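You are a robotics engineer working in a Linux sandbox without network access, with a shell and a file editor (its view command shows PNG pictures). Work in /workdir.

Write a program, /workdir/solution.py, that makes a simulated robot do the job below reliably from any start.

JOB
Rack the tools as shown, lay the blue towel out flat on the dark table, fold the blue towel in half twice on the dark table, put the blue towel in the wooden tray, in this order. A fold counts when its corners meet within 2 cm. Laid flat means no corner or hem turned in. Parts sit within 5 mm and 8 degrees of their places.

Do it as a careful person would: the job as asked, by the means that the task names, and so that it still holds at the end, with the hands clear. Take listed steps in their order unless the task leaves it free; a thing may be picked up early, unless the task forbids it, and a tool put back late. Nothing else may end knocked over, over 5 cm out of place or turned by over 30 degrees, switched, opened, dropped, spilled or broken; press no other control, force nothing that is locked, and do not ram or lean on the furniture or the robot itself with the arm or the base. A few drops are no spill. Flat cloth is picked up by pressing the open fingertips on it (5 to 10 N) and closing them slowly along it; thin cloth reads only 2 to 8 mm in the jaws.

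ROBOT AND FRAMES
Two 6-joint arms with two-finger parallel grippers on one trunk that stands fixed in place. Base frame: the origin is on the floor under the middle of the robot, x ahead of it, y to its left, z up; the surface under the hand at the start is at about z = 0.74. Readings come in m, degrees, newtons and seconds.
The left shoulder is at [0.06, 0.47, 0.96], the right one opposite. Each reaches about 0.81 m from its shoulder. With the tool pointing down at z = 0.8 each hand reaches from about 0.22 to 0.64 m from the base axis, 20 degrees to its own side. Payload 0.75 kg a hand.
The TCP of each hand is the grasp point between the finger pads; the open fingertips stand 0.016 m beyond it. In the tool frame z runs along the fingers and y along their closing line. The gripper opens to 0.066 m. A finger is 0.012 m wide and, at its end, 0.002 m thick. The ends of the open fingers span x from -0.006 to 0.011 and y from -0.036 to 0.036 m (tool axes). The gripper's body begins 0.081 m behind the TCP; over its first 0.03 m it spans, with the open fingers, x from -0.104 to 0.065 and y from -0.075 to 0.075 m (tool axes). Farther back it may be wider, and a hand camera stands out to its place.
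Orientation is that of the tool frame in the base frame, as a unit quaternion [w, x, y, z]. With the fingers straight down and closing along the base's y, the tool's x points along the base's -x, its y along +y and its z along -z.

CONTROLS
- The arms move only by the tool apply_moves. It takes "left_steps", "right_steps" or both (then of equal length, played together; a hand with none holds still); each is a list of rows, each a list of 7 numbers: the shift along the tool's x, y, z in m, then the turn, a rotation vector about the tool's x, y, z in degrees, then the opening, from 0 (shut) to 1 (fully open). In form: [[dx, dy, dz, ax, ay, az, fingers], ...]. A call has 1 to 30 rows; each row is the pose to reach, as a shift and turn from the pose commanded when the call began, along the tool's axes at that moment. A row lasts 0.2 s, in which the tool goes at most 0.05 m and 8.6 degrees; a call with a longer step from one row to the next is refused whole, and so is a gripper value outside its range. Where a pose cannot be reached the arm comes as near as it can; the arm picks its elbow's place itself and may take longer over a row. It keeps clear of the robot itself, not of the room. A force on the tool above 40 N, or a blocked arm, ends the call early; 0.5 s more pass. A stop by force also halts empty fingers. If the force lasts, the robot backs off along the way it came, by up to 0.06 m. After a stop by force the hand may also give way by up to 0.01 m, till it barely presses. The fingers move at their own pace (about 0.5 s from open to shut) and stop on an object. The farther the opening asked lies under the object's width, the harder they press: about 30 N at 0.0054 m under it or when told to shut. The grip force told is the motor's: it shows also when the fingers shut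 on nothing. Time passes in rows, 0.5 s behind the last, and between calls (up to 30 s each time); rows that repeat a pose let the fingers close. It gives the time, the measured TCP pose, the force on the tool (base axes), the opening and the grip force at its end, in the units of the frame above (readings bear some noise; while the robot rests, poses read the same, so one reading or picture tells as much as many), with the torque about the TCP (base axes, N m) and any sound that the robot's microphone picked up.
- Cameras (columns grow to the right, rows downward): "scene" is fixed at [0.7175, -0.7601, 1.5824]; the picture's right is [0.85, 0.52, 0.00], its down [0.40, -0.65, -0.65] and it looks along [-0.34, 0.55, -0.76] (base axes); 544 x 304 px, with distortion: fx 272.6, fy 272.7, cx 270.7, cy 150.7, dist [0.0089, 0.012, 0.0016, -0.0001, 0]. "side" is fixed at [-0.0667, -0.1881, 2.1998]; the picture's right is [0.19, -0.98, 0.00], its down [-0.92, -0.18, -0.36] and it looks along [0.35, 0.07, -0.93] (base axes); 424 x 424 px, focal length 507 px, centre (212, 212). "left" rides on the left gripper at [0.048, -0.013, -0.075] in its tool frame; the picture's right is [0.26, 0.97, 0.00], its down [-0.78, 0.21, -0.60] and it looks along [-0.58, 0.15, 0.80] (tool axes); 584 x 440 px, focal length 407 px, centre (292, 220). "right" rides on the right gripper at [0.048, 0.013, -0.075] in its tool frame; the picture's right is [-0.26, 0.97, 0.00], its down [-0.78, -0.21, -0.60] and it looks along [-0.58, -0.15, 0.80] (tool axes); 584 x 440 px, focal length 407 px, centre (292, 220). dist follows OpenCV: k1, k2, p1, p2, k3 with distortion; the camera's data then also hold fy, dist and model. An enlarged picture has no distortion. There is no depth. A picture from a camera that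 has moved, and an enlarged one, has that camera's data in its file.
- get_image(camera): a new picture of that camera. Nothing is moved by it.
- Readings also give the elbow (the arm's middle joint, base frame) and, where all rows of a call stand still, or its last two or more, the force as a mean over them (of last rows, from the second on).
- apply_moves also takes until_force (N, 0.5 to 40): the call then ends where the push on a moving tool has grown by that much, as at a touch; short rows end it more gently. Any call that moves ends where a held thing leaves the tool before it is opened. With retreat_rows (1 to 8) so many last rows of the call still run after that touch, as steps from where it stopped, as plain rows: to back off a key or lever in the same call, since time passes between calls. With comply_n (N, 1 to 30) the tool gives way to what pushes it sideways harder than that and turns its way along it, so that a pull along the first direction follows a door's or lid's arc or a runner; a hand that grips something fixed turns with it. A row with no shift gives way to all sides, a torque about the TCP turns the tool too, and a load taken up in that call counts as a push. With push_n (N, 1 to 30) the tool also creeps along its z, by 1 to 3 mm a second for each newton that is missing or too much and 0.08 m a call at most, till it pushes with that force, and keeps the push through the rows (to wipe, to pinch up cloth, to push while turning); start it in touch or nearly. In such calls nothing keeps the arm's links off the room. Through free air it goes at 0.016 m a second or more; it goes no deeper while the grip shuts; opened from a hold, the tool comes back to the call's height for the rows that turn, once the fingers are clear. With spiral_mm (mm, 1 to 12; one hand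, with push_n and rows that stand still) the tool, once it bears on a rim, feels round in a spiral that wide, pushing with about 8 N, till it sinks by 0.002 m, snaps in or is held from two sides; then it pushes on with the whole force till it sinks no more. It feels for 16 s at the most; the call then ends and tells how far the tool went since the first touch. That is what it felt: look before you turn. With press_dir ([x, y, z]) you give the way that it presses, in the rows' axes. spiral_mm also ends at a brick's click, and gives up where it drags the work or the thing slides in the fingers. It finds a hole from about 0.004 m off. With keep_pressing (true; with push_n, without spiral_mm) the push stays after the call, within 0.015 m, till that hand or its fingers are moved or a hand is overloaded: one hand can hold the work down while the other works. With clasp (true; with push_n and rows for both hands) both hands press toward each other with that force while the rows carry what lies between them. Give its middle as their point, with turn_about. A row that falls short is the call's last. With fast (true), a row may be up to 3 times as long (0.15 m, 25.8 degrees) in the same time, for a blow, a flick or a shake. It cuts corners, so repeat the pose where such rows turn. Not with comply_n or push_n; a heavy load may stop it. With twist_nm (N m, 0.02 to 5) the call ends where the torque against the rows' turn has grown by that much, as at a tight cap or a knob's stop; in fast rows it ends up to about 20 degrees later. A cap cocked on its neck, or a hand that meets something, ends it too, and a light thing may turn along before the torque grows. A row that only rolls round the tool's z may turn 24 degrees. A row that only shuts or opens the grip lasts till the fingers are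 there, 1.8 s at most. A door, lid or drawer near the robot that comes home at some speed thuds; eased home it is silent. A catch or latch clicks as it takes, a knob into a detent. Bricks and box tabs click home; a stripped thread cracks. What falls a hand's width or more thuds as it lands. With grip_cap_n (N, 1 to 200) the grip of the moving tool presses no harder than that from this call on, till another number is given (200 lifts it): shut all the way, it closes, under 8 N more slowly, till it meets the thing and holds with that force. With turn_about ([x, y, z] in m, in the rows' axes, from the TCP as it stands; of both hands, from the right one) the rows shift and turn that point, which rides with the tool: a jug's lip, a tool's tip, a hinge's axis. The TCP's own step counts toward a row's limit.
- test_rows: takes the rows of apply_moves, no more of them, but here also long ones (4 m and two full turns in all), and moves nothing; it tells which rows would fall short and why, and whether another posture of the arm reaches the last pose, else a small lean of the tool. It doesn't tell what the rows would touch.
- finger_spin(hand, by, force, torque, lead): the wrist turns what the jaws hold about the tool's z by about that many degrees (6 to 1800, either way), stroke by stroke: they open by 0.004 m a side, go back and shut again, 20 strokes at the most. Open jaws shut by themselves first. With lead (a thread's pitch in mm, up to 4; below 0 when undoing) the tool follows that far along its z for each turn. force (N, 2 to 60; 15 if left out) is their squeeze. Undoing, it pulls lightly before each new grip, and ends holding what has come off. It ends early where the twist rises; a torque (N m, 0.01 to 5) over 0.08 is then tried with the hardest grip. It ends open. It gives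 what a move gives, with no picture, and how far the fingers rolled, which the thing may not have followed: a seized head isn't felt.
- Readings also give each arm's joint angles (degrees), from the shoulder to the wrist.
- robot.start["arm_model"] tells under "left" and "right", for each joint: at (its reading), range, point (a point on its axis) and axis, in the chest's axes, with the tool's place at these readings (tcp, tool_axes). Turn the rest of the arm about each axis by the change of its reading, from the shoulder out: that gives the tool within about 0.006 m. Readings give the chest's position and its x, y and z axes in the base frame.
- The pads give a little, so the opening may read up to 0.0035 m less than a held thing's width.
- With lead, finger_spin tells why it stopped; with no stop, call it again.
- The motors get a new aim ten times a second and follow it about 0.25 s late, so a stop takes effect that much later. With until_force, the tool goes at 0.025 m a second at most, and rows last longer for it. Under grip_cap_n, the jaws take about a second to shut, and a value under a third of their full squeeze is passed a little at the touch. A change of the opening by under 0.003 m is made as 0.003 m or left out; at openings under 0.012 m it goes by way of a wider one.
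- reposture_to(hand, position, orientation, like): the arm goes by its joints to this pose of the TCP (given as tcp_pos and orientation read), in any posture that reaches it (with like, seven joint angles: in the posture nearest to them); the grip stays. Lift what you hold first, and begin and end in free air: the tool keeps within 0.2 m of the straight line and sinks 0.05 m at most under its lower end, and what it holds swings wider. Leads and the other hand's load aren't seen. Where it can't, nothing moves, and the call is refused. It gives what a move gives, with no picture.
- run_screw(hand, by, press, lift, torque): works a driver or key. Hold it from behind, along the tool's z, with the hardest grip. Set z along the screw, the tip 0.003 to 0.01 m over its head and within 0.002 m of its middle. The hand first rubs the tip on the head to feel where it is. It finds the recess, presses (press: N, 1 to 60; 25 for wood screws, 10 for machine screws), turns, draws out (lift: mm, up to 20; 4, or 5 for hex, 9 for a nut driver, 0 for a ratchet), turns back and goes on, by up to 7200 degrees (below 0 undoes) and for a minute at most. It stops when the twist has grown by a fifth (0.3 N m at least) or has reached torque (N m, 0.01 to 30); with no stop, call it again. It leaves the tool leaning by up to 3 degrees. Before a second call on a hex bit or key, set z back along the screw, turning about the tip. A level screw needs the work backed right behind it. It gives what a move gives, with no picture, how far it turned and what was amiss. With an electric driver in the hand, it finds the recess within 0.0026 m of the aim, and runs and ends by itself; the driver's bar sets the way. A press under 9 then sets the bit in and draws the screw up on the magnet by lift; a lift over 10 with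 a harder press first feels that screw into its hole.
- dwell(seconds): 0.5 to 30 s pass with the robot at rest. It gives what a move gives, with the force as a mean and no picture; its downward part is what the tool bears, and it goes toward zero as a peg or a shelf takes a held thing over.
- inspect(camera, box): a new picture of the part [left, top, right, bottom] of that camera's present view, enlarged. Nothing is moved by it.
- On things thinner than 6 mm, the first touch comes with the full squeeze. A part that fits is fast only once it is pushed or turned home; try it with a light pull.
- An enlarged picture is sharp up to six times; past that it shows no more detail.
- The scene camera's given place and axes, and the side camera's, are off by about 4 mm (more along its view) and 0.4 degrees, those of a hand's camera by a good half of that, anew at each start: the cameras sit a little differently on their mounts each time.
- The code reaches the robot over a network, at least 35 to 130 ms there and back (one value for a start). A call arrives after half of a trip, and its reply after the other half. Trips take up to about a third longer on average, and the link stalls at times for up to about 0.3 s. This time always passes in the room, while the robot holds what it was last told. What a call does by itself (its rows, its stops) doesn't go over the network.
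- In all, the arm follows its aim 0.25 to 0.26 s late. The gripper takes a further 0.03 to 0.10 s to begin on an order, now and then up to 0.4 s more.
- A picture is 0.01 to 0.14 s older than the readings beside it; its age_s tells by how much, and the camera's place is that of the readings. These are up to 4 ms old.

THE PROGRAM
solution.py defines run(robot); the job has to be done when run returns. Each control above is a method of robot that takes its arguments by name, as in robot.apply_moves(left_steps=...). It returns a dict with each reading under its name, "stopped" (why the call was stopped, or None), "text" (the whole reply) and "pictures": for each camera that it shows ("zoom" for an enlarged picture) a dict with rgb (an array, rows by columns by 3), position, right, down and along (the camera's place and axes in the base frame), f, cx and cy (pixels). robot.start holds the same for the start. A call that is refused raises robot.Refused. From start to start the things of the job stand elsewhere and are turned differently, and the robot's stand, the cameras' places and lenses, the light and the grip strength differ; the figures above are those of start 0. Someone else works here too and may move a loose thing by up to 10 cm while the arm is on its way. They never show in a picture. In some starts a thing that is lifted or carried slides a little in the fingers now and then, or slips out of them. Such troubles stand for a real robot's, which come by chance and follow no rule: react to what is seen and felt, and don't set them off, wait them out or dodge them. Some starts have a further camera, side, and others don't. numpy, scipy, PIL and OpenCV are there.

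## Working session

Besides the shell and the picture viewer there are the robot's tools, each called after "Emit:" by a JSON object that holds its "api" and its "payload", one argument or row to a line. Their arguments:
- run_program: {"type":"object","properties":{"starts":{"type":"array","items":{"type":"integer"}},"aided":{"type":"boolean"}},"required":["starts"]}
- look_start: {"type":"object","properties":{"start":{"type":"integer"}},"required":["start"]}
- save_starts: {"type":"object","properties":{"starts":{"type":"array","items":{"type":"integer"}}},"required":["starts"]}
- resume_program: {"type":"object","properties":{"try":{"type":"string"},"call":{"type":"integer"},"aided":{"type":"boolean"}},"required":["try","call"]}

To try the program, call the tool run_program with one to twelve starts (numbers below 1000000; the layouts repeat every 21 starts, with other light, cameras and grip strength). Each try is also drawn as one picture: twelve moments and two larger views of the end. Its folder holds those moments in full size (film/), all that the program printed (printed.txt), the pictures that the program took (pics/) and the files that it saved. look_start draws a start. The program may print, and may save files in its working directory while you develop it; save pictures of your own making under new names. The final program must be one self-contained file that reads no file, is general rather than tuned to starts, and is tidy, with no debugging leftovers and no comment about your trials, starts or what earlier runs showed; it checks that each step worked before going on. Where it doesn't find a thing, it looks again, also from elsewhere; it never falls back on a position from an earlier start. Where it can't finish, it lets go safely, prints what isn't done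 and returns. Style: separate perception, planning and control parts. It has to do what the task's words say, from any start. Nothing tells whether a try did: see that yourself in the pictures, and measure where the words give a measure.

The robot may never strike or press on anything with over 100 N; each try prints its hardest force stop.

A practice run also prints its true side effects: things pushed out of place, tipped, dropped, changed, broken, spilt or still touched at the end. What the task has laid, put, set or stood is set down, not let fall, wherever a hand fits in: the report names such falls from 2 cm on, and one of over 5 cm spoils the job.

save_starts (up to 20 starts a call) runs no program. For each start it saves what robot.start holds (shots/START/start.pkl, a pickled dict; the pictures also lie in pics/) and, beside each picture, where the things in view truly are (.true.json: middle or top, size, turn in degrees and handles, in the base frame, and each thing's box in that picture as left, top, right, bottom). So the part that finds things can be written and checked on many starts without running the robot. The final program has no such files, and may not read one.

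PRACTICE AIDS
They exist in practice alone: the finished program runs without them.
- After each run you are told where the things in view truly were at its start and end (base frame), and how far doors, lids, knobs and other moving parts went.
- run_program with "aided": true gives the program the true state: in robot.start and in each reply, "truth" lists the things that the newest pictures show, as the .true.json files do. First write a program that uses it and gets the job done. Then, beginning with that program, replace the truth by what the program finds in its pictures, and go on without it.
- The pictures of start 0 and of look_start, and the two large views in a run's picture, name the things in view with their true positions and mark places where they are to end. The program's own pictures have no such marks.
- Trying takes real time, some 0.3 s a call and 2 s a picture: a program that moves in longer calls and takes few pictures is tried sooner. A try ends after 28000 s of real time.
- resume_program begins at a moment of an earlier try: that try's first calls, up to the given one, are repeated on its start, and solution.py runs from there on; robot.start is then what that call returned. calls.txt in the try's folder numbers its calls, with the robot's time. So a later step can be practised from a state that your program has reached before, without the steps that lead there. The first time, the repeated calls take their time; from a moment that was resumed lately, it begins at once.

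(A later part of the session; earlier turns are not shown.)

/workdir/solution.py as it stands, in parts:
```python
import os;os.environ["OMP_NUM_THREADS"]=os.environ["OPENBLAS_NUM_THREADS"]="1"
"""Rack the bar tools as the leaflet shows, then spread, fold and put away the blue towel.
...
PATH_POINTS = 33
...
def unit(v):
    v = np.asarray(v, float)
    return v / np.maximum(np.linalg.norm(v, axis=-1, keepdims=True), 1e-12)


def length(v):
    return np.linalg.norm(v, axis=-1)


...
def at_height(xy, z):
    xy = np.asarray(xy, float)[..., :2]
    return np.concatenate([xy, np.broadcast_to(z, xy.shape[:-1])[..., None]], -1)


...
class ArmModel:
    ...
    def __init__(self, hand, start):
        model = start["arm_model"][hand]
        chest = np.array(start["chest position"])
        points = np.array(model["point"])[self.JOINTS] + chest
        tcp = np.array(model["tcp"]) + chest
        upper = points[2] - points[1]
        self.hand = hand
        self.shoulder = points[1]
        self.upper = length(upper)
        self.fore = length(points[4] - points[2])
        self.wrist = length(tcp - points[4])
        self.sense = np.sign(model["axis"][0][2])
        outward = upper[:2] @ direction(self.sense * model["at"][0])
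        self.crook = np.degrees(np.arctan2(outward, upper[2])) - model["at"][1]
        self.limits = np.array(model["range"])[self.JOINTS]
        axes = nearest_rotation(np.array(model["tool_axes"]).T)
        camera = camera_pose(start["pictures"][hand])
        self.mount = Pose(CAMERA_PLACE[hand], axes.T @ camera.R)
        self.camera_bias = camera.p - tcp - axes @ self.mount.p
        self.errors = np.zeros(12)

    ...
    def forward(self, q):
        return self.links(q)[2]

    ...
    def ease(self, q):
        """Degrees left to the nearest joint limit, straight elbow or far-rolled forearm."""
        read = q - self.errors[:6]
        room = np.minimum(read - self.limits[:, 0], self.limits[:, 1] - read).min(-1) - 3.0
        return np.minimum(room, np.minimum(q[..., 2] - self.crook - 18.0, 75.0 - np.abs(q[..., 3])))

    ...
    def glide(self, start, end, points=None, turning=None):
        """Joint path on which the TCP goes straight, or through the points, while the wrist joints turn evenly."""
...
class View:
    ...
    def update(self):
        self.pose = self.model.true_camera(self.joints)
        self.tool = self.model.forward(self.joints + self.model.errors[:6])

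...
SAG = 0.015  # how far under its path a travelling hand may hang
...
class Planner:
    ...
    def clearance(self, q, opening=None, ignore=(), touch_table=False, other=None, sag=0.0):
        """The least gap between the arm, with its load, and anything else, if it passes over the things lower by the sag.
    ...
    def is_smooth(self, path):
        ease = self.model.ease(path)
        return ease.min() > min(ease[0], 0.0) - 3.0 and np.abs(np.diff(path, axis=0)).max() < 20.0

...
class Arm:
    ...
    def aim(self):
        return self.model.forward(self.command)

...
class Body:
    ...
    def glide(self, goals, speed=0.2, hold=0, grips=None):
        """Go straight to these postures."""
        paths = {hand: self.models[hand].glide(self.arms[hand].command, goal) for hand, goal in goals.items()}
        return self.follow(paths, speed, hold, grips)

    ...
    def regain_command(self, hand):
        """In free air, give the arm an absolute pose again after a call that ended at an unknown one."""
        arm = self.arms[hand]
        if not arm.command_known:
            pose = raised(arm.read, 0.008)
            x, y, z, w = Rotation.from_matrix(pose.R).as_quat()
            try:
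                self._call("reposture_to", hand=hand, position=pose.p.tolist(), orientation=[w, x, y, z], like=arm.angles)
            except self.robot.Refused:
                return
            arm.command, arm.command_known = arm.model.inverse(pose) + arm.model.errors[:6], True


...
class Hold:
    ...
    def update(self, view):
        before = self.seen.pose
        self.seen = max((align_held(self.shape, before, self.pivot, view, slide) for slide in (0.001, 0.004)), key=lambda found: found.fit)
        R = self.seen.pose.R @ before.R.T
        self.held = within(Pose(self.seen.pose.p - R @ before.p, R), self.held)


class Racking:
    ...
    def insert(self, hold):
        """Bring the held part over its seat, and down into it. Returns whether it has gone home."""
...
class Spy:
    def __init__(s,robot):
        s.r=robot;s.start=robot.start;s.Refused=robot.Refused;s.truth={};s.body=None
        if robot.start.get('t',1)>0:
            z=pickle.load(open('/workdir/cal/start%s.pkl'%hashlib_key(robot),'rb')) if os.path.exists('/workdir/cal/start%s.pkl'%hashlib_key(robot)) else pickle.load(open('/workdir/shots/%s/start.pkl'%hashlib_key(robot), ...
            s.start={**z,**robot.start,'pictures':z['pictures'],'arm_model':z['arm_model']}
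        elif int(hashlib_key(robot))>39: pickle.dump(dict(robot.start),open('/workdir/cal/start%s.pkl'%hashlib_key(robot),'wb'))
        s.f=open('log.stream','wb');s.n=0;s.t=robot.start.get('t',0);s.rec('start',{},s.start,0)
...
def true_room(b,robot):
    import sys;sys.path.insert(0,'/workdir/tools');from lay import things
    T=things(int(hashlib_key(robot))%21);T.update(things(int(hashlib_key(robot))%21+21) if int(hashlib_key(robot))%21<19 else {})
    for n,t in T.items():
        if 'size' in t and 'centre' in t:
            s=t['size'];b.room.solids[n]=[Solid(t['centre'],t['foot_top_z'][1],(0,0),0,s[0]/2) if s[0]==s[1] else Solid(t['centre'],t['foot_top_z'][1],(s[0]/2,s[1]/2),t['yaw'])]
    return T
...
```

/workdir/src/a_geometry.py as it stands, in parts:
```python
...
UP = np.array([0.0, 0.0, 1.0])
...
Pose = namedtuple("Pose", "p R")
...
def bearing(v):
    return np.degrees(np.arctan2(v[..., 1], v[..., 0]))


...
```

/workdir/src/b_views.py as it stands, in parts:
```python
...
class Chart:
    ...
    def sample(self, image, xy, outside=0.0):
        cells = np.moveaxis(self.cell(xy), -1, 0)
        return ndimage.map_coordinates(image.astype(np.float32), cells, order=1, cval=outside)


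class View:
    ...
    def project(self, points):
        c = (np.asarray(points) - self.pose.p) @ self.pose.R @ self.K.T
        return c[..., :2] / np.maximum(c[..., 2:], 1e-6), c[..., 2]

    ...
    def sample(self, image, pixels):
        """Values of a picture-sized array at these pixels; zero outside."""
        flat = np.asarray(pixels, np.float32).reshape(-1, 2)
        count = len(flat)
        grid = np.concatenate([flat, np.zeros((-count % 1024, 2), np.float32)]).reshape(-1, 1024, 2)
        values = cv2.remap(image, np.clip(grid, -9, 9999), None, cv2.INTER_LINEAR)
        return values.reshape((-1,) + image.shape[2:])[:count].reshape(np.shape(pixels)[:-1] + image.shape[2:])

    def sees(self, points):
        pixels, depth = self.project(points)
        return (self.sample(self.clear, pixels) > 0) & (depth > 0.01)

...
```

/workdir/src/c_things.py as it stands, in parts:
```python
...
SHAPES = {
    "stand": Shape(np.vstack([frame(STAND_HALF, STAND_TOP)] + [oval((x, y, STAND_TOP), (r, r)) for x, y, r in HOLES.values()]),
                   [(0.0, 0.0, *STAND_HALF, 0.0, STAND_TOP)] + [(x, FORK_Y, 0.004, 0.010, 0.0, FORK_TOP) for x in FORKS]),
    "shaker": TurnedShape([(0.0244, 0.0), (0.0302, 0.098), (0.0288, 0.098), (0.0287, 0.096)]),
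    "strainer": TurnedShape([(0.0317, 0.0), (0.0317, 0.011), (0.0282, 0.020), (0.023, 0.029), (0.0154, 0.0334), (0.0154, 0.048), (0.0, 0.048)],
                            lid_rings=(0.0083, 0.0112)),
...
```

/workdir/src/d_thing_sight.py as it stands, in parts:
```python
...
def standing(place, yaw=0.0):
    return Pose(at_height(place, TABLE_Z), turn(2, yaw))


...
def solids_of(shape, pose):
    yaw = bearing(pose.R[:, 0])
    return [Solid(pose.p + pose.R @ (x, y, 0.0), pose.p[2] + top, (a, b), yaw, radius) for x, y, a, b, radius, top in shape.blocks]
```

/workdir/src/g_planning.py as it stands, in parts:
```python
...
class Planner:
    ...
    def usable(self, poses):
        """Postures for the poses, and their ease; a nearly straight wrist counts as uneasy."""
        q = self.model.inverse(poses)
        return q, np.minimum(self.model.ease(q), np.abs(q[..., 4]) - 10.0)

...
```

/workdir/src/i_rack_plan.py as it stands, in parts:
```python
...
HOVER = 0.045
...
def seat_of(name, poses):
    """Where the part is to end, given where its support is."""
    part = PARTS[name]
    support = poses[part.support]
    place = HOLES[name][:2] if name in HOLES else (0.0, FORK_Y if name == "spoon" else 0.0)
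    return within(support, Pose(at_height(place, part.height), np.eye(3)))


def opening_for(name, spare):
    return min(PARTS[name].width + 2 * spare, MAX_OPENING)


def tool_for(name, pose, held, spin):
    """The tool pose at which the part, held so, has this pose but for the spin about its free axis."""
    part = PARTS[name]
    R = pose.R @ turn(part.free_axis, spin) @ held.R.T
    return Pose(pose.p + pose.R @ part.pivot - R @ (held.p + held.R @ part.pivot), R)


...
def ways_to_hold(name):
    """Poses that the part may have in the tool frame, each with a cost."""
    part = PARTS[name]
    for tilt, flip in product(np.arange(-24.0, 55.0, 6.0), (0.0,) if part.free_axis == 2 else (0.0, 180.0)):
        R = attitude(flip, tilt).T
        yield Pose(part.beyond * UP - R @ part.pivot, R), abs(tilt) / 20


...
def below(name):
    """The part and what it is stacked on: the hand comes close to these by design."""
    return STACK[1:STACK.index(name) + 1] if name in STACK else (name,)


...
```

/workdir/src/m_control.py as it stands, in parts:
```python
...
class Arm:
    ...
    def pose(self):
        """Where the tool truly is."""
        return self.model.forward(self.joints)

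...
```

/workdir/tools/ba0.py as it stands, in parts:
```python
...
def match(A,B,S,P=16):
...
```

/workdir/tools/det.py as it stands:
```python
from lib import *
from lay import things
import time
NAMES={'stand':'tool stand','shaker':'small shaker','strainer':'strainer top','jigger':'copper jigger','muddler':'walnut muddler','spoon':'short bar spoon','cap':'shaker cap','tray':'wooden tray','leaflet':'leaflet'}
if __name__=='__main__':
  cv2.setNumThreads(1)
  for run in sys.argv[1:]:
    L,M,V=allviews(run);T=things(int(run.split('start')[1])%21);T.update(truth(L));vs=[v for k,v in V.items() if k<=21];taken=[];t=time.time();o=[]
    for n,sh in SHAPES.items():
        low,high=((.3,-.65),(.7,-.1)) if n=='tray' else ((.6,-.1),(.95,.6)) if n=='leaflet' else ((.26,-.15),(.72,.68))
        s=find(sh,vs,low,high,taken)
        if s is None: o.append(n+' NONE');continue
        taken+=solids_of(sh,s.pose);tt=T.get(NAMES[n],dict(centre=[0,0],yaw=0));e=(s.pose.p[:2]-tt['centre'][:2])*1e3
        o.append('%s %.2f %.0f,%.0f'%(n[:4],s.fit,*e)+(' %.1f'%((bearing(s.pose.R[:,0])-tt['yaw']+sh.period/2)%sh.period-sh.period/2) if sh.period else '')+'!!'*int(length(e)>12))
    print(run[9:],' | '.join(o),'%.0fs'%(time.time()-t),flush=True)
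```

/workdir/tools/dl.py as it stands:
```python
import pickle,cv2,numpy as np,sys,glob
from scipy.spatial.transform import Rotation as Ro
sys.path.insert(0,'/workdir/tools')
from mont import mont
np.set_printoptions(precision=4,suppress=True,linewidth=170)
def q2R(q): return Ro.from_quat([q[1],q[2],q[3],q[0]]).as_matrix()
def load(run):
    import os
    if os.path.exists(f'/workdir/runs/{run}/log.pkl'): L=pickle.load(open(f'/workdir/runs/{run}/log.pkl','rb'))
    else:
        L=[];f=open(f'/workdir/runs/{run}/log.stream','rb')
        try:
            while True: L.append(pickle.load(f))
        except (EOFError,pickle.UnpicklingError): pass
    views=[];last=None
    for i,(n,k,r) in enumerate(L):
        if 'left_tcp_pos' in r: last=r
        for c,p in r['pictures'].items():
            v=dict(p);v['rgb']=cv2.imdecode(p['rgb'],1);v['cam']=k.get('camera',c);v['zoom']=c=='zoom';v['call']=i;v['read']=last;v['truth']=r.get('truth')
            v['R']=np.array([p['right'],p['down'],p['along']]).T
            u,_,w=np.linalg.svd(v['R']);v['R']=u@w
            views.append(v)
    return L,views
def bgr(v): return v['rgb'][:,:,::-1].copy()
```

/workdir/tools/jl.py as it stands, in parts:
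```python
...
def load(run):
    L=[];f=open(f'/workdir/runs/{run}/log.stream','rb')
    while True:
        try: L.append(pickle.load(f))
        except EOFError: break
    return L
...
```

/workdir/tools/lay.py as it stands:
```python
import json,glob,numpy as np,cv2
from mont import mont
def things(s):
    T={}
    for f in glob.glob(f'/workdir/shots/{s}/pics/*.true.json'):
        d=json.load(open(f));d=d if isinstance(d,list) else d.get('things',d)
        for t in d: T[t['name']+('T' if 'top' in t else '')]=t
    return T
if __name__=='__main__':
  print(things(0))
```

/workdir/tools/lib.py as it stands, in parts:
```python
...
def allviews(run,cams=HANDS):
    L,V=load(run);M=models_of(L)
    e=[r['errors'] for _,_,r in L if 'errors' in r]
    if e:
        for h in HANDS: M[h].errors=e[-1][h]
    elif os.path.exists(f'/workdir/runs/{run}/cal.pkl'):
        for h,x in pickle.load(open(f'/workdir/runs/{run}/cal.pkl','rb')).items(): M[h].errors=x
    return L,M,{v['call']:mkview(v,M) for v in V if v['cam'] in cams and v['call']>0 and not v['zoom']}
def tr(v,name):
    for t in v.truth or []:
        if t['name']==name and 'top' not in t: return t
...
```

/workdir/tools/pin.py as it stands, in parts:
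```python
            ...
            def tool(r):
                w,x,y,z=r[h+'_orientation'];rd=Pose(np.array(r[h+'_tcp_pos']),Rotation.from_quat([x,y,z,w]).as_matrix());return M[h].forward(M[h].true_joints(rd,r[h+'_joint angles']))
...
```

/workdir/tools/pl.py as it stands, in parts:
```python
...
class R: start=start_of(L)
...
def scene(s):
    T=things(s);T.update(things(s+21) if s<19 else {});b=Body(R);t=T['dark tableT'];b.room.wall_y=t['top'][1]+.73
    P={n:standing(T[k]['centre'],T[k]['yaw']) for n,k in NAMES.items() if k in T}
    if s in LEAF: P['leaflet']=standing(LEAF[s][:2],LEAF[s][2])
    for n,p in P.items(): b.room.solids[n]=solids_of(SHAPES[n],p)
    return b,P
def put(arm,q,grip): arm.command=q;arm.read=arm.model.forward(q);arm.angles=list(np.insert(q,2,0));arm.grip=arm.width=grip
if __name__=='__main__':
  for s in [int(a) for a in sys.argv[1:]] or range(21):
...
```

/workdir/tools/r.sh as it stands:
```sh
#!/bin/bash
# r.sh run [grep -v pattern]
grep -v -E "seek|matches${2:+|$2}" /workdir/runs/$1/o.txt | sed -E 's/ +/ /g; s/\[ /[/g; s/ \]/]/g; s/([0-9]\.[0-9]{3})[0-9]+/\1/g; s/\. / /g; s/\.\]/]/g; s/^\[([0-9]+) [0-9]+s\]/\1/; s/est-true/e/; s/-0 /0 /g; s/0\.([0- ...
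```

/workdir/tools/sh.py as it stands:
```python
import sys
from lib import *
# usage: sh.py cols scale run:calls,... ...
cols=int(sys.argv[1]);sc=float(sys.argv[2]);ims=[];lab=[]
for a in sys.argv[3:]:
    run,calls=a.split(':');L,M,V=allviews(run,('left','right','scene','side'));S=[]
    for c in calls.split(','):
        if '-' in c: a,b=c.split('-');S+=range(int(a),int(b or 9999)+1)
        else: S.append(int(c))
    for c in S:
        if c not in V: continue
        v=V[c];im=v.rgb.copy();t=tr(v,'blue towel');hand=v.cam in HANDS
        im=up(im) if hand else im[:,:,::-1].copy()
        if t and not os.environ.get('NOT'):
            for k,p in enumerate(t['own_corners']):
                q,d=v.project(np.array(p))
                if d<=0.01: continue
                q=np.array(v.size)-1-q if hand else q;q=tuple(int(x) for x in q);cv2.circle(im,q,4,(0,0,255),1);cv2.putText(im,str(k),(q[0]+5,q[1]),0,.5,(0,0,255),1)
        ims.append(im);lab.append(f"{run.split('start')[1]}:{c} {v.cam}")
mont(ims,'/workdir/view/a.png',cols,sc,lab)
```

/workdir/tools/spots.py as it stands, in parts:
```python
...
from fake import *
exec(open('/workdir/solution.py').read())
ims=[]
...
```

```bash
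cd /workdir; cat > tools/replay.py <<'E'
# replay(run, stop_call, current): runs the run's program on its logged replies; returns its globals and the frames' locals at the end
import os,sys,pickle,cv2,numpy as np,traceback
os.environ['OMP_NUM_THREADS']=os.environ['OPENBLAS_NUM_THREADS']='1'
class Stop(BaseException): pass
def load(run):
    L=[];f=open(f'/workdir/runs/{run}/log.stream','rb')
    while True:
        try: L.append(pickle.load(f))
        except EOFError: return L
def full(r):
    r=dict(r);r['pictures']={c:{**p,'rgb':cv2.imdecode(p['rgb'],1)} for c,p in r.get('pictures',{}).items()};return r
class Replay:
    class Refused(Exception): pass
    def __init__(s,L,stop): s.L=L;s.n=0;s.stop=stop;s.start=full(L[0][2])
    def __getattr__(s,name):
        def f(**k):
            s.n+=1
            if s.n>=min(s.stop,len(s.L)): raise Stop
            if s.L[s.n][0]!=name:
                if name=='reposture_to': s.n-=1;raise s.Refused
                print('diverged at',s.n,name,s.L[s.n][0]);raise Stop
            return full(s.L[s.n][2])
        return f
def replay(run,stop=1e9,current=False,hook=None):
    d='/tmp/rp/'+run;os.makedirs(d,exist_ok=True);os.chdir(d);G={'__name__':'sol'}
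    src=open('/workdir/solution.py' if current else f'/workdir/runs/{run}/solution.py').read()
    exec(compile(src,'solution.py','exec'),G)
    if hook: hook(G)
    G['SPY']=G['Spy'](Replay(load(run),stop));F={}
    try: G['main'](G['SPY'])
    except BaseException as e:
        if not isinstance(e,Stop): traceback.print_exc()
        tb=e.__traceback__
        while tb: F[tb.tb_frame.f_code.co_name]=tb.tb_frame.f_locals;tb=tb.tb_next
    os.chdir('/workdir');return G,F
E
cat > /tmp/t1.py <<'E'
import sys;sys.path.insert(0,'/workdir/tools')
from replay import *
def hook(G):
    old=G['Planner'].route
    def route(self,goal,gap=.03,**how):
        try: return old(self,goal,gap,**how)
        except G['Trouble']:
            globals().update(G)
            print('start',self.arm.command,self.arm.aim.p,'goal',goal,self.model.forward(goal).p,self.model.ease(np.array([self.arm.command,goal])))
            print('ends',self.clearance(np.array([self.arm.command,goal]),sag=SAG,**how))
            for n in self.room.solids:
                print(n,self.clearance(np.array([self.arm.command,goal]),sag=SAG,ignore=[k for k in self.room.solids if k!=n],**how))
            start=self.arm.command
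            a, b = self.model.forward(start).p, self.model.forward(goal).p
            t = np.linspace(0.0, 1.0, 2 * PATH_POINTS)
            for height, inward in ((0.0, 0.0), (0.95, 0.0), (1.02, 0.0), (1.10, 0.0), (1.02, 0.1), (1.10, 0.15), (1.2, 0.1)):
                up_a, up_b = (at_height(p, max(p[2], height)) for p in (a, b))
                middle = (up_a + up_b) / 2
                corners = np.array([a, up_a, middle + inward * at_height(unit((self.model.shoulder - middle)[:2]), 0.0), up_b, b])
                along = np.append(0.0, np.cumsum(length(np.diff(corners, axis=0)) + 1e-5))
                points = np.stack([np.interp(t * along[-1], along, c) for c in corners.T], -1)
                turning = np.clip((t * along[-1] - 0.6 * along[1]) / (0.4 * along[3] + 0.6 * (along[4] - along[1])), 0.0, 1.0)
                path = self.model.glide(start, goal, points, turning)
                print(height,inward,self.is_smooth(path),self.model.ease(path).min().round(),(self.clearance(path, sag=SAG, **how)[::4]*1e3).round())
            raise Stop
    G['Planner'].route=route
replay(sys.argv[1],hook=hook)
E
python3 /tmp/t1.py 037_start2 & python3 /tmp/t1.py 037_start15 > /tmp/o2; wait; cat /tmp/o2
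```

```text
start [ 39.0281  33.6974  89.0371   2.3261  50.244  -22.2431] [0.4389 0.1548 0.816 ] goal [ 17.2905  61.1568  11.2321  -1.5659 104.8908  23.6969] [0.6219 0.3006 0.9437] [ 33.3961 -18.    ]
ends [0.0219 0.0074]
base plate [0.0588 0.1872]
stand [0.048  0.1064]
jigger [0.0588 0.1872]
muddler [0.0219 0.1872]
spoon [0.0588 0.1872]
leaflet [0.0588 0.1095]
tray [0.0588 0.1872]
shaker [0.0588 0.0474]
strainer [0.0588 0.0074]
0.0 0.0 False -18.0 [22. 31. 31. 29. 32. 36. 31. 31. 36. 44. 41. 30. 20. 12.  0. -2.  5.]
0.95 0.0 False -18.0 [ 22.  24.  33.  38.  49.  65.  75.  88. 103. 114. 105.  85.  63.  43.  26.  15.  13.]
1.02 0.0 False -18.0 [ 22.  26.  36.  49.  69.  86. 106. 123. 138. 152. 128. 107.  92.  84.  79.  47.  15.]
1.1 0.0 False -19.0 [ 22.  31.  43.  68.  91. 120. 153. 182. 188. 192. 183. 169. 164. 143. 101.  59.  18.]
1.02 0.1 False -18.0 [ 22.  28.  38.  57.  78.  99. 114. 112. 118. 133. 147. 121. 100.  86.  84.  52.  16.]
1.1 0.15 False -19.0 [ 22.  35.  52.  82. 115. 154. 170. 151. 136. 137. 156. 171. 168. 164. 120.  70.  20.]
1.2 0.1 False -22.0 [ 22.  36.  62.  96. 140. 169. 166. 159. 144. 144. 164. 179. 190. 195. 138.  80.  22.]
start [ 11.1589   6.2511 108.0433  -1.112   58.3332   4.2744] [0.4444 0.3974 0.9303] goal [ 24.5594  61.432   11.2266  -4.4078 108.4927 107.4162] [0.5885 0.2444 0.9414] [ 60.8689 -18.    ]
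ends [0.0574 0.01  ]
base plate [0.1732 0.1848]
stand [0.0574 0.01  ]
spoon [0.1262 0.1848]
leaflet [0.1732 0.1441]
tray [0.1732 0.1848]
shaker [0.0895 0.0851]
strainer [0.0855 0.0824]
cap [0.1    0.0966]
jigger [0.1275 0.0186]
0.0 0.0 False -18.0 [ 57.  53.  48.  43.  37.  31.  26.  22.  17.  12.   9.  -2. -11. -12.  -6.   8.  10.]
0.95 0.0 False -18.0 [57. 59. 58. 50. 42. 35. 29. 25. 24. 23. 14.  4. -1. -2.  6. 11. 14.]
1.02 0.0 False -18.0 [57. 60. 65. 69. 71. 60. 51. 45. 42. 44. 43. 42. 47. 55. 35. 22. 16.]
1.1 0.0 False -19.0 [ 57.  62.  65.  65.  73.  88.  79.  71.  72.  81.  99. 125. 121.  86.  54.  28.  18.]
1.02 0.1 False -18.0 [ 57.  61.  66.  69.  79.  98. 100.  88.  77.  69.  56.  48.  46.  54.  39.  23.  16.]
1.1 0.15 False -19.0 [ 57.  63.  63.  69.  83. 114. 152. 138. 118. 104.  99. 106. 129. 109.  68.  34.  19.]
1.2 0.1 False -21.0 [ 57.  65.  65.  71. 102. 146. 178. 184. 179. 184. 201. 177. 171. 137.  86.  41.  20.]
```

```bash
cd /workdir; cat > tools/inhand.py <<'E'
from lib import *
import re
N={'shaker':'small shaker','strainer':'strainer top','jigger':'copper jigger','muddler':'walnut muddler','spoon':'short bar spoon','cap':'shaker cap'}
for run in sys.argv[1:]:
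    L,M,V=allviews(run);name=None
    for l in open(f'/workdir/runs/{run}/o.txt'):
        m=re.match(r'\[(\d+) \d+s\] (== RACK (\w+)|gripped|held|above)',l)
        if not m: continue
        if m[3]: name=m[3];print();print(run[4:],name,end=': ');continue
        v=V.get(int(m[1]));t=v and tr(v,N[name])
        if not t: continue
        c=(np.array(t['centre'])-v.tool.p)@v.tool.R*1e3
        if m[2]=='gripped': c0=c;print('t%s'%t.get('tilt'),end=' ')
        else: print(m[2][0],(c-c0).round(1),'t%s'%t.get('tilt'),end=' ')
E
cd tools; python3 inhand.py 037_start{2,4,7,11,20,9,15,18} | sed -E 's/ +/ /g; s/\[ /[/g; s/\. / /g' | grep -E "shaker|jigger|muddler|spoon"
```

```text
start2 shaker: t0 h [0.3 0.9 -0.2] t0 h [-0.9 -0.7 0.4] t1 h [-1.5 -1.2 0.2] t1 a [-0.8 -0.9 0.2] t0 
start4 shaker: t0 h [0.2 0.2 -0.4] t0 h [-2.4 -6.2 -0.1] t1 h [-2.4 -5.8 0.3] t1 a [-2.2 -5.9 -0.5] t1 
start4 jigger: t0 h [0.6 0.4 -1 ] t0 h [-2 -6.1 -1.9] t1 h [-2.1 -6.3 -1.3] t1 a [-1.5 -5.8 -1.7] t2 h [-1.5 -5.9 -1.4] t3 h [-2.1 -6 -1.7] t1 a [-1.5 -5.7 -2.1] t3 h [-2.4 -6.2 -2.5] t4 h [-2.6 -6.6 -1.9] t1 a [-2.9 -6.3 -2.7] t3 
start11 shaker: t0 h [-1 1.2 13.8] t5 
start20 shaker: t1 h [-1.3 0.6 0.5] t1 h [-1.4 -0.8 0.6] t1 h [-1.2 -0.9 0.5] t1 a [-1.6 -0.3 -0.2] t1 
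start20 jigger: t1 h [0.2 -0.8 1 ] t1 h [0.5 -2.5 -1.9] t3 h [0.5 -2 -2.1] t1 a [0.9 -1.7 -2.2] t1 
start20 muddler: t0 h [-0.3 -0.8 -0.2] t0 h [-0.5 -1.1 -0.5] t0 h [-0.5 -1.2 -0.5] t1 a [-0.1 -1.1 -0.2] t1 
start20 spoon: t0 h [0.6 -0.6 0.3] t0 h [-2.6 6.2 0.2] t21 h [-2.9 6.2 -0.3] t20 a [-3.1 5.6 1 ] t17 h [-2.3 6.1 0.4] t17 h [-2.1 6.2 -0 ] t14 a [-3.1 6.4 -0.2] t15 h [-2.6 6.6 0 ] t15 h [-2.8 6 0.5] t16 a [-2.9 6.7 0.7] t16 
start9 shaker: t1 h [-0.5 -0.3 0.3] t1 h [2.4 8.6 12.7] t6 h [0.7 2.4 0.5] t0 a [0 -2.9 -0.9] t3 
start9 jigger: t1 h [0.2 -0.7 -0.4] t1 h [-0.2 -8.5 1.3] t1 h [0.6 -8.3 1.4] t1 a [0.1 -8.1 2 ] t1 h [0.2 -8 1.3] t2 h [1.1 -8.6 1.1] t1 a [0.9 -8.6 1.5] t1 h [0.7 -7.9 1.7] t1 h [0.9 -8.5 1.5] t1 a [0.6 -8.4 0.9] t1 
start15 shaker: t0 h [0 -0.2 0.1] t0 h [-13.4 0.5 -0.2] t1 h [-13.9 0.7 0.3] t0 a [-14.7 0.3 -0.5] t0 
start15 jigger: t0 h [-0.3 -0.5 -0.5] t0 h [-3.7 11.2 0.1] t1 h [-4.1 10.6 -0.4] t0 a [-4.4 10.9 -0.9] t0 
start15 muddler: t1 h [-0.3 -0.4 -0.3] t1 
start18 shaker: t0 h [-0.6 -0 0.4] t1 h [7.8 -7.2 0.8] t1 h [8.4 -7.1 0.3] t0 a [8.5 -7.1 0 ] t0 
start18 jigger: t1 h [-0.3 -0.1 0.5] t1 h [11.5 -3.7 -2 ] t2 h [11.8 -3.2 -2.1] t1 a [12.1 -2.7 -2.2] t2 h [16 -4 -3.9] t9 h [16.2 -4.5 -4.6] t1 a [15.9 -3.9 -4.7] t2 h [15.5 -3.7 -4.5] t2 h [15.4 -3.8 -4.5] t1 a [15.6 -3.8 -4.3] t1 
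```

```bash
cd /workdir/tools; rm -f ../view/a.png; NOT=1 python3 sh.py 3 0.8 037_start11:31,37,39; cat ../runs/037_start11/calls.txt | sed -n 30,45p; grep -A12 "RACK shaker" ../runs/037_start11/o.txt | cut -c1-170
```

```text
30 51.6 s apply_moves
31 51.7 s get_image
32 52.7 s apply_moves
33 53.7 s apply_moves
34 54.7 s apply_moves
35 55.7 s apply_moves
36 56.6 s apply_moves
37 56.7 s get_image
38 58.4 s apply_moves
39 58.5 s get_image
40 58.7 s get_image
41 58.8 s get_image
[27 26s] == RACK shaker left -120.0 67.5 1.2 tilt 12
[29 50s] sight shaker 1.08 [-0.2353 -0.1313  0.    ]
[31 52s] sight shaker 1.17 [-0.225   0.1928  0.    ]
[32 53s]   miss [1.  0.4 0.2] [ 0.1 -0.1 -0.3] F [ 2. -0.  2.] 
[33 54s]   miss [ 0.  -0.8  0.5] [-0.2 -0.2  0.3] F [ 2. -1.  2.] 
[34 55s]   miss [-0.8 -0.3 -0. ] [ 0.   0.3 -0. ] F [ 1. -1.  3.] 
[37 57s] gripped 0.0566 fit 1.04 [-0.2  0.  -0.1] est-true [2.  3.6 0. ] tilt 0.0/0
[39 58s] held 0.67 [ 1.6 -0.   5.1] [  0.6 -24.2  -0. ] est-true [-6.2 -7.1 11.9] tilt 24.0/5
[39 58s] FAIL shaker Trouble('the left arm finds no free way') ['  File "solution.py", line 1128, in route']
```

View /workdir/view/a.png

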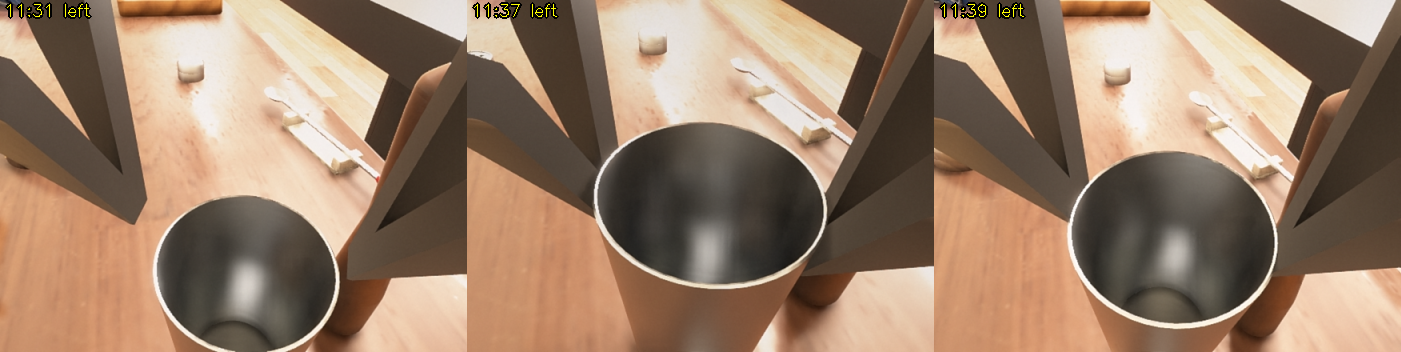

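```bash
cd /workdir/tools; rm -f ../view/a.png; ./r.sh 037_start20 | grep -A42 "RACK spoon" | cut -c1-130; 
```

```text
187 == RACK spoon left .0 .0 3.1 tilt 0
189 sight spoon .88 [.538 1.507 0]
191 sight spoon .82 [-.409 -.019 0]
192 miss [-.8 .6 -.7] [.4 .1 .4] F [1 0 2] 
193 miss [.2 -1.1 -.4] [-.1 .2 -.1] F [2 -1 2] 
194 miss [1 -.1 .4] [-.2 -.1 -.1] F [1 0 3] 
197 gripped .004 fit .46 [-.5 0 .5] e [-4.5 1.3 -.5] tilt .0/0
199 held .57 [.7 0 .6] [-2 1.8 -0] e [-5.1 1 -.6] tilt 3.0/0
201 held .57 [.2 0 -1.9] [-1.7 -3.5 -0] e [-2.5 -2.3 .3] tilt 25.2/21
201 stand .00 [0 0 0] e [-5.2 -2 .5] tilt .0/0
203 held .63 [-1.5 0 1.1] [-3.7 2.9 -0] e [-1.4 -1.6 -.8] tilt 27.7/20
203 stand .00 [0 0 0] e [-5.2 -2 .5] tilt .0/0
204 miss [-1.1 .1 -5.2] [.2 1 .1] F [9 -3 -3] 
205 miss [.1 .4 .9] [0 -.3 .1] F [9 -3 -3] 
206 above [3.3 -1] foot .790 tilt 17 yaw 0
207 miss [1.1 -.8 15.5] [-.4 -.7 .1] F [-8 2 1] push 3
208 miss [-1.3 .4 9.3] [0 .4 .2] F [-8 3 0] push 2
209 miss [-.4 1.1 8.5] [.2 .2 .3] F [-3 2 7] push 5
210 miss [.1 1.1 8.2] [.3 0 -0] F [-2 1 13] push 9
211 miss [1.9 1.3 8.1] [-.1 -.4 -.4] F [2 1 7] eased
212 in 8.1 False [2.1 -1.8] foot .781 tilt 17 yaw 0
212 NOT HOME
215 held .60 [.2 0 -.5] [-2.3 -1 -0] e [-1 -1.8 .3] tilt 26.2/17
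215 stand .00 [0 0 0] e [-5.2 -2 .5] tilt .0/0
217 held .53 [-.2 0 -1.4] [.4 -2.9 -0] e [-.6 -2 1.1] tilt 23.7/14
217 stand .00 [0 0 0] e [-5.2 -2 .5] tilt .0/0
218 miss [-.4 .8 .5] [-.2 -.2 -.2] F [-7 2 0] 
219 miss [1 .6 .4] [.4 0 .1] F [-8 2 1] 
220 miss [-.8 -.1 -.7] [0 .2 .1] F [7 -1 -0] 
221 above [4.2 -1.1] foot .784 tilt 15 yaw 1
222 miss [.5 -.9 12] [-.1 -.2 -.5] F [0 -1 11] push 3
223 miss [-1.3 .4 8.2] [.1 .2 -.2] F [-2 1 6] push 4
224 miss [-1.5 .7 7.1] [.1 .3 -.2] F [1 0 11] push 7
225 miss [-1.5 .7 7.3] [.1 .3 -.1] F [-1 0 6] eased
226 in 7.3 False [5.1 -2.3] foot .778 tilt 15 yaw 0
226 NOT HOME
229 held .54 [0 0 .4] [.8 2.1 -0] e [-1 -2.5 .9] tilt 23.3/15
229 stand .00 [0 0 0] e [-5.2 -2 .5] tilt .0/0
231 held .67 [0 0 1.2] [-.2 2.4 -0] e [-1.3 -1.7 .4] tilt 24.7/16
231 stand .00 [0 0 0] e [-5.2 -2 .5] tilt .0/0
232 miss [-.9 -.3 1.2] [-.1 .4 -.2] F [8 -2 -2] 
233 miss [.2 .9 1.3] [.1 -.8 0] F [3 -1 0] 
234 miss [.1 -1.9 1.2] [-.4 -.3 -0] F [-7 2 0] 
```

```bash
cd /workdir; ls view/ | head -30; ls runs | head -20; ls runs/001_start0 runs/002_start0 2>/dev/null | head -40
```

```text
b.png
003_start0
004_start0
004_start1
004_start13
004_start4
005_start4
006_start0
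007_start14
007_start18
007_start2
007_start5
007_start6
007_start7
008_start14
008_start18
008_start5
008_start7
009_start14
009_start3
009_start4
```

View /workdir/start0/pics/000_scene.png

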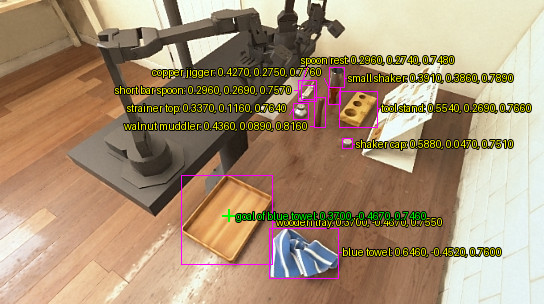

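```bash
cd /workdir; ls runs | grep -E "^00[0-2]"; find . -name "*zoom*" | head; ls /workdir
```

```text
./runs/005_start4/pics/004_zoom.png
./runs/005_start4/pics/003_zoom.json
./runs/005_start4/pics/002_zoom.json
./runs/005_start4/pics/004_zoom.json
./runs/005_start4/pics/003_zoom.png
./runs/005_start4/pics/002_zoom.png
./runs/033_start1/pics/070_zoom.json
./runs/033_start1/pics/064_zoom.json
./runs/033_start1/pics/070_zoom.png
./runs/033_start1/pics/074_zoom.json
__pycache__
cal
exp
pics
runs
shots
solution.py
src
start0
tools
view
```

View /workdir/runs/005_start4/pics/002_zoom.png

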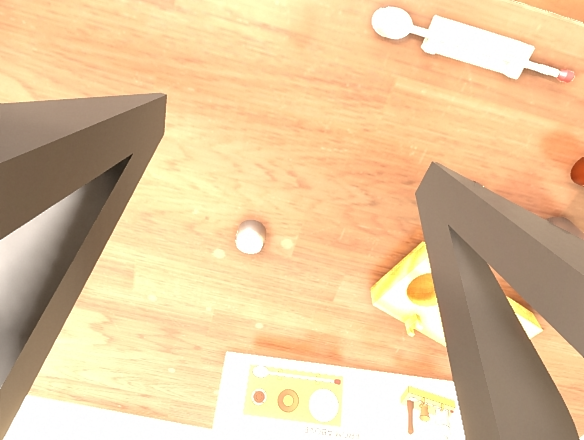

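```bash
cd /workdir/tools; rm -f ../view/a.png; cat > /tmp/t2.py <<'E'
import sys;sys.path.insert(0,'/workdir/tools')
from lib import *
LEAF={0:(.742,.242,-87),1:(.824,.369,-101),2:(.844,.204,-90),3:(.829,.329,-91),4:(.851,.39,-84),5:(.831,.361,-87),6:(.804,.252,-88),7:(.857,.196,-96),8:(.83,.352,-81),9:(.843,.16,-97),10:(.829,.253,-87),11:(.831,.234,-82),15:(.836,.308,-84),18:(.796,.251,-103),20:(.871,.263,-90)}
L,M,V=allviews('037_start18');P=standing(LEAF[18][:2],LEAF[18][2])
u,w=np.meshgrid(np.linspace(-.21,.21,900),np.linspace(1,0,600))
pts=P.p+np.stack([u,-.096+.096*w,.002+.263*w],-1)@P.R.T
tot=np.zeros((600,900,3));W=np.zeros((600,900))+1e-9
for c,v in V.items():
    px,d=v.project(pts);s=v.sees(pts)*(d>0)/np.maximum(d,.1)**8*np.maximum(unit(v.pose.p-pts)@(P.R@[0,-.94,.34]),0)**4
    tot+=v.sample(v.rgb,px)*s[...,None];W+=s
cv2.imwrite('/workdir/view/a.png',(tot/W[...,None])[:,:,::-1])
E
python3 /tmp/t2.py
```

```text
[ WARN:0@3.242] global loadsave.cpp:1063 imwrite_ Unsupported depth image for selected encoder is fallbacked to CV_8U.
```

View /workdir/view/a.png

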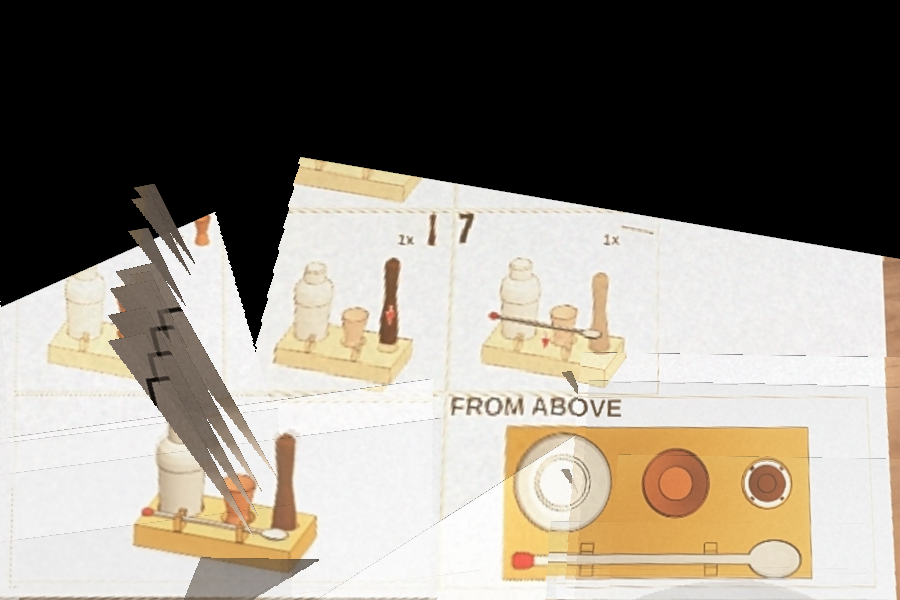

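```bash
cd /workdir/tools; rm -f ../view/a.png; NOT=1 python3 sh.py 3 0.8 037_start20:191,197,201,203,212,226
```

```text
(no output)
```

View /workdir/view/a.png

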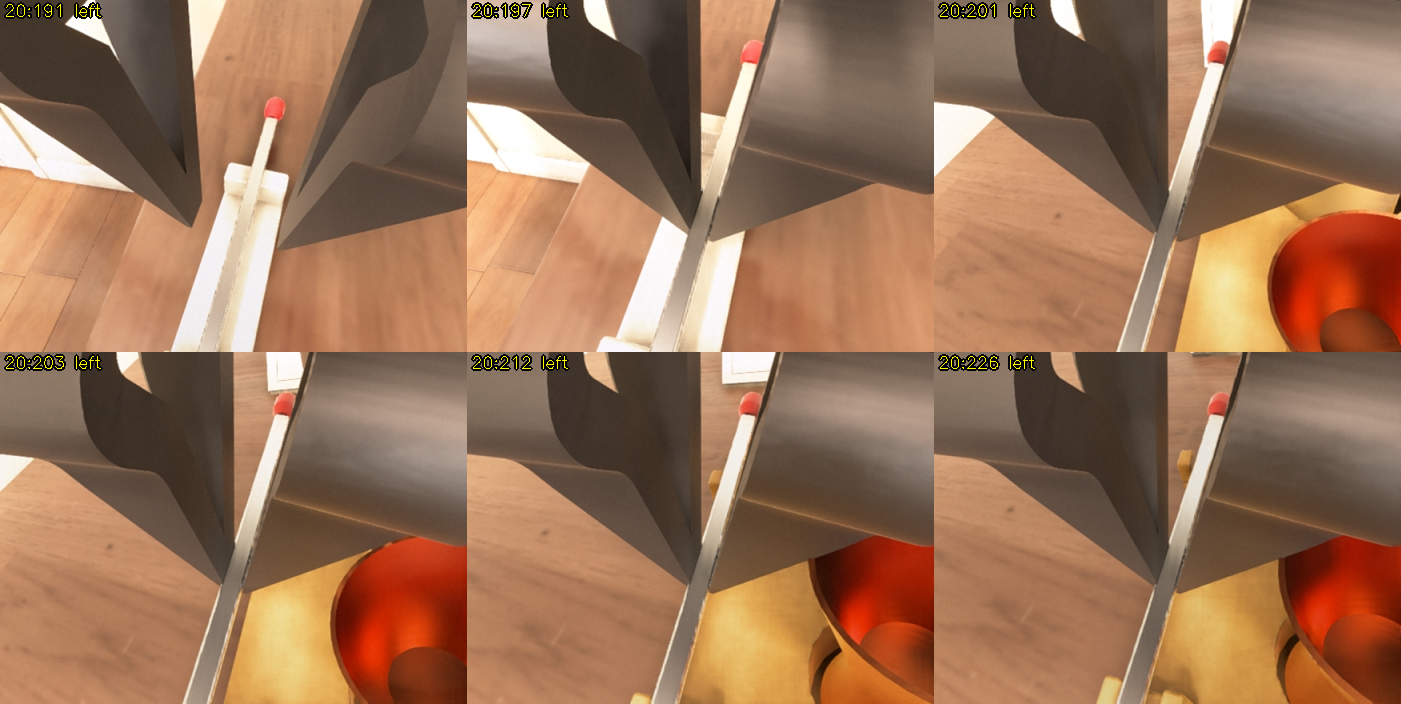

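```bash
cd /workdir/tools; cat > /tmp/t3.py <<'E'
import sys;sys.path.insert(0,'/workdir/tools')
from pl import *
b,P=scene(13);print({n:(p.p[:2].round(3),round(bearing(p.R[:,0]))) for n,p in P.items()})
for n in ('shaker','strainer','cap'):
    P[n]=seat_of(n,P);b.room.solids[n]=solids_of(SHAPES[n],P[n])
n='jigger';seat=seat_of(n,P)
for h,pl in b.planners.items():
    for held,c in ways_to_hold(n):
        spins=np.arange(-180,180,7.5);tools=tool_for(n,seat,held,spins)
        q, ease = pl.usable(Pose(tools.p + np.linspace(0.0, HOVER, 3)[:, None, None] * UP, np.broadcast_to(tools.R, (3,) + tools.R.shape)))
        gap = pl.clearance(q, opening_for(n, .006), below(n), touch_table=True, other=False).min(0);ease=ease.min(0)
        i=np.argmax(np.minimum(gap*1e3,ease));print(h,round(c*20),spins[i],round(gap[i]*1e3),round(ease[i]),end=' | ')
    print()
E
sed -i 's/\.period/.yaws/' det.py; python3 /tmp/t3.py
```

```text
{'stand': (array([0.585, 0.113]), -58), 'shaker': (array([0.444, 0.364]), -38), 'strainer': (array([0.427, 0.067]), 21), 'jigger': (array([0.41 , 0.472]), 153), 'muddler': (array([0.423, 0.222]), 30), 'spoon': (array([0.327, 0.176]), -97), 'cap': (array([0.57 , 0.382]), 55), 'tray': (array([ 0.385, -0.442]), -93)}
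left 24 -180.0 -8 9 | left 18 -165.0 -3 2 | left 12 -180.0 -5 -18 | left 6 -180.0 0 -18 | left 0 -180.0 -12 -18 | left 6 -67.5 -18 -18 | left 12 -105.0 -17 -18 | left 18 30.0 -9 2 | left 24 67.5 -10 -2 | left 30 75.0 -5 1 | left 36 82.5 -2 -3 | left 42 82.5 -2 1 | left 48 82.5 -3 2 | left 54 82.5 -2 2 | 
right 24 -180.0 105 -18 | right 18 -180.0 101 -18 | right 12 -180.0 97 -18 | right 6 -180.0 93 -18 | right 0 -180.0 89 -18 | right 6 -180.0 85 -18 | right 12 -180.0 82 -18 | right 18 -180.0 79 -18 | right 24 -180.0 77 -18 | right 30 -180.0 74 -18 | right 36 -180.0 72 -18 | right 42 -180.0 70 -18 | right 48 -180.0 69 -18 | right 54 -180.0 69 -18 | 
```

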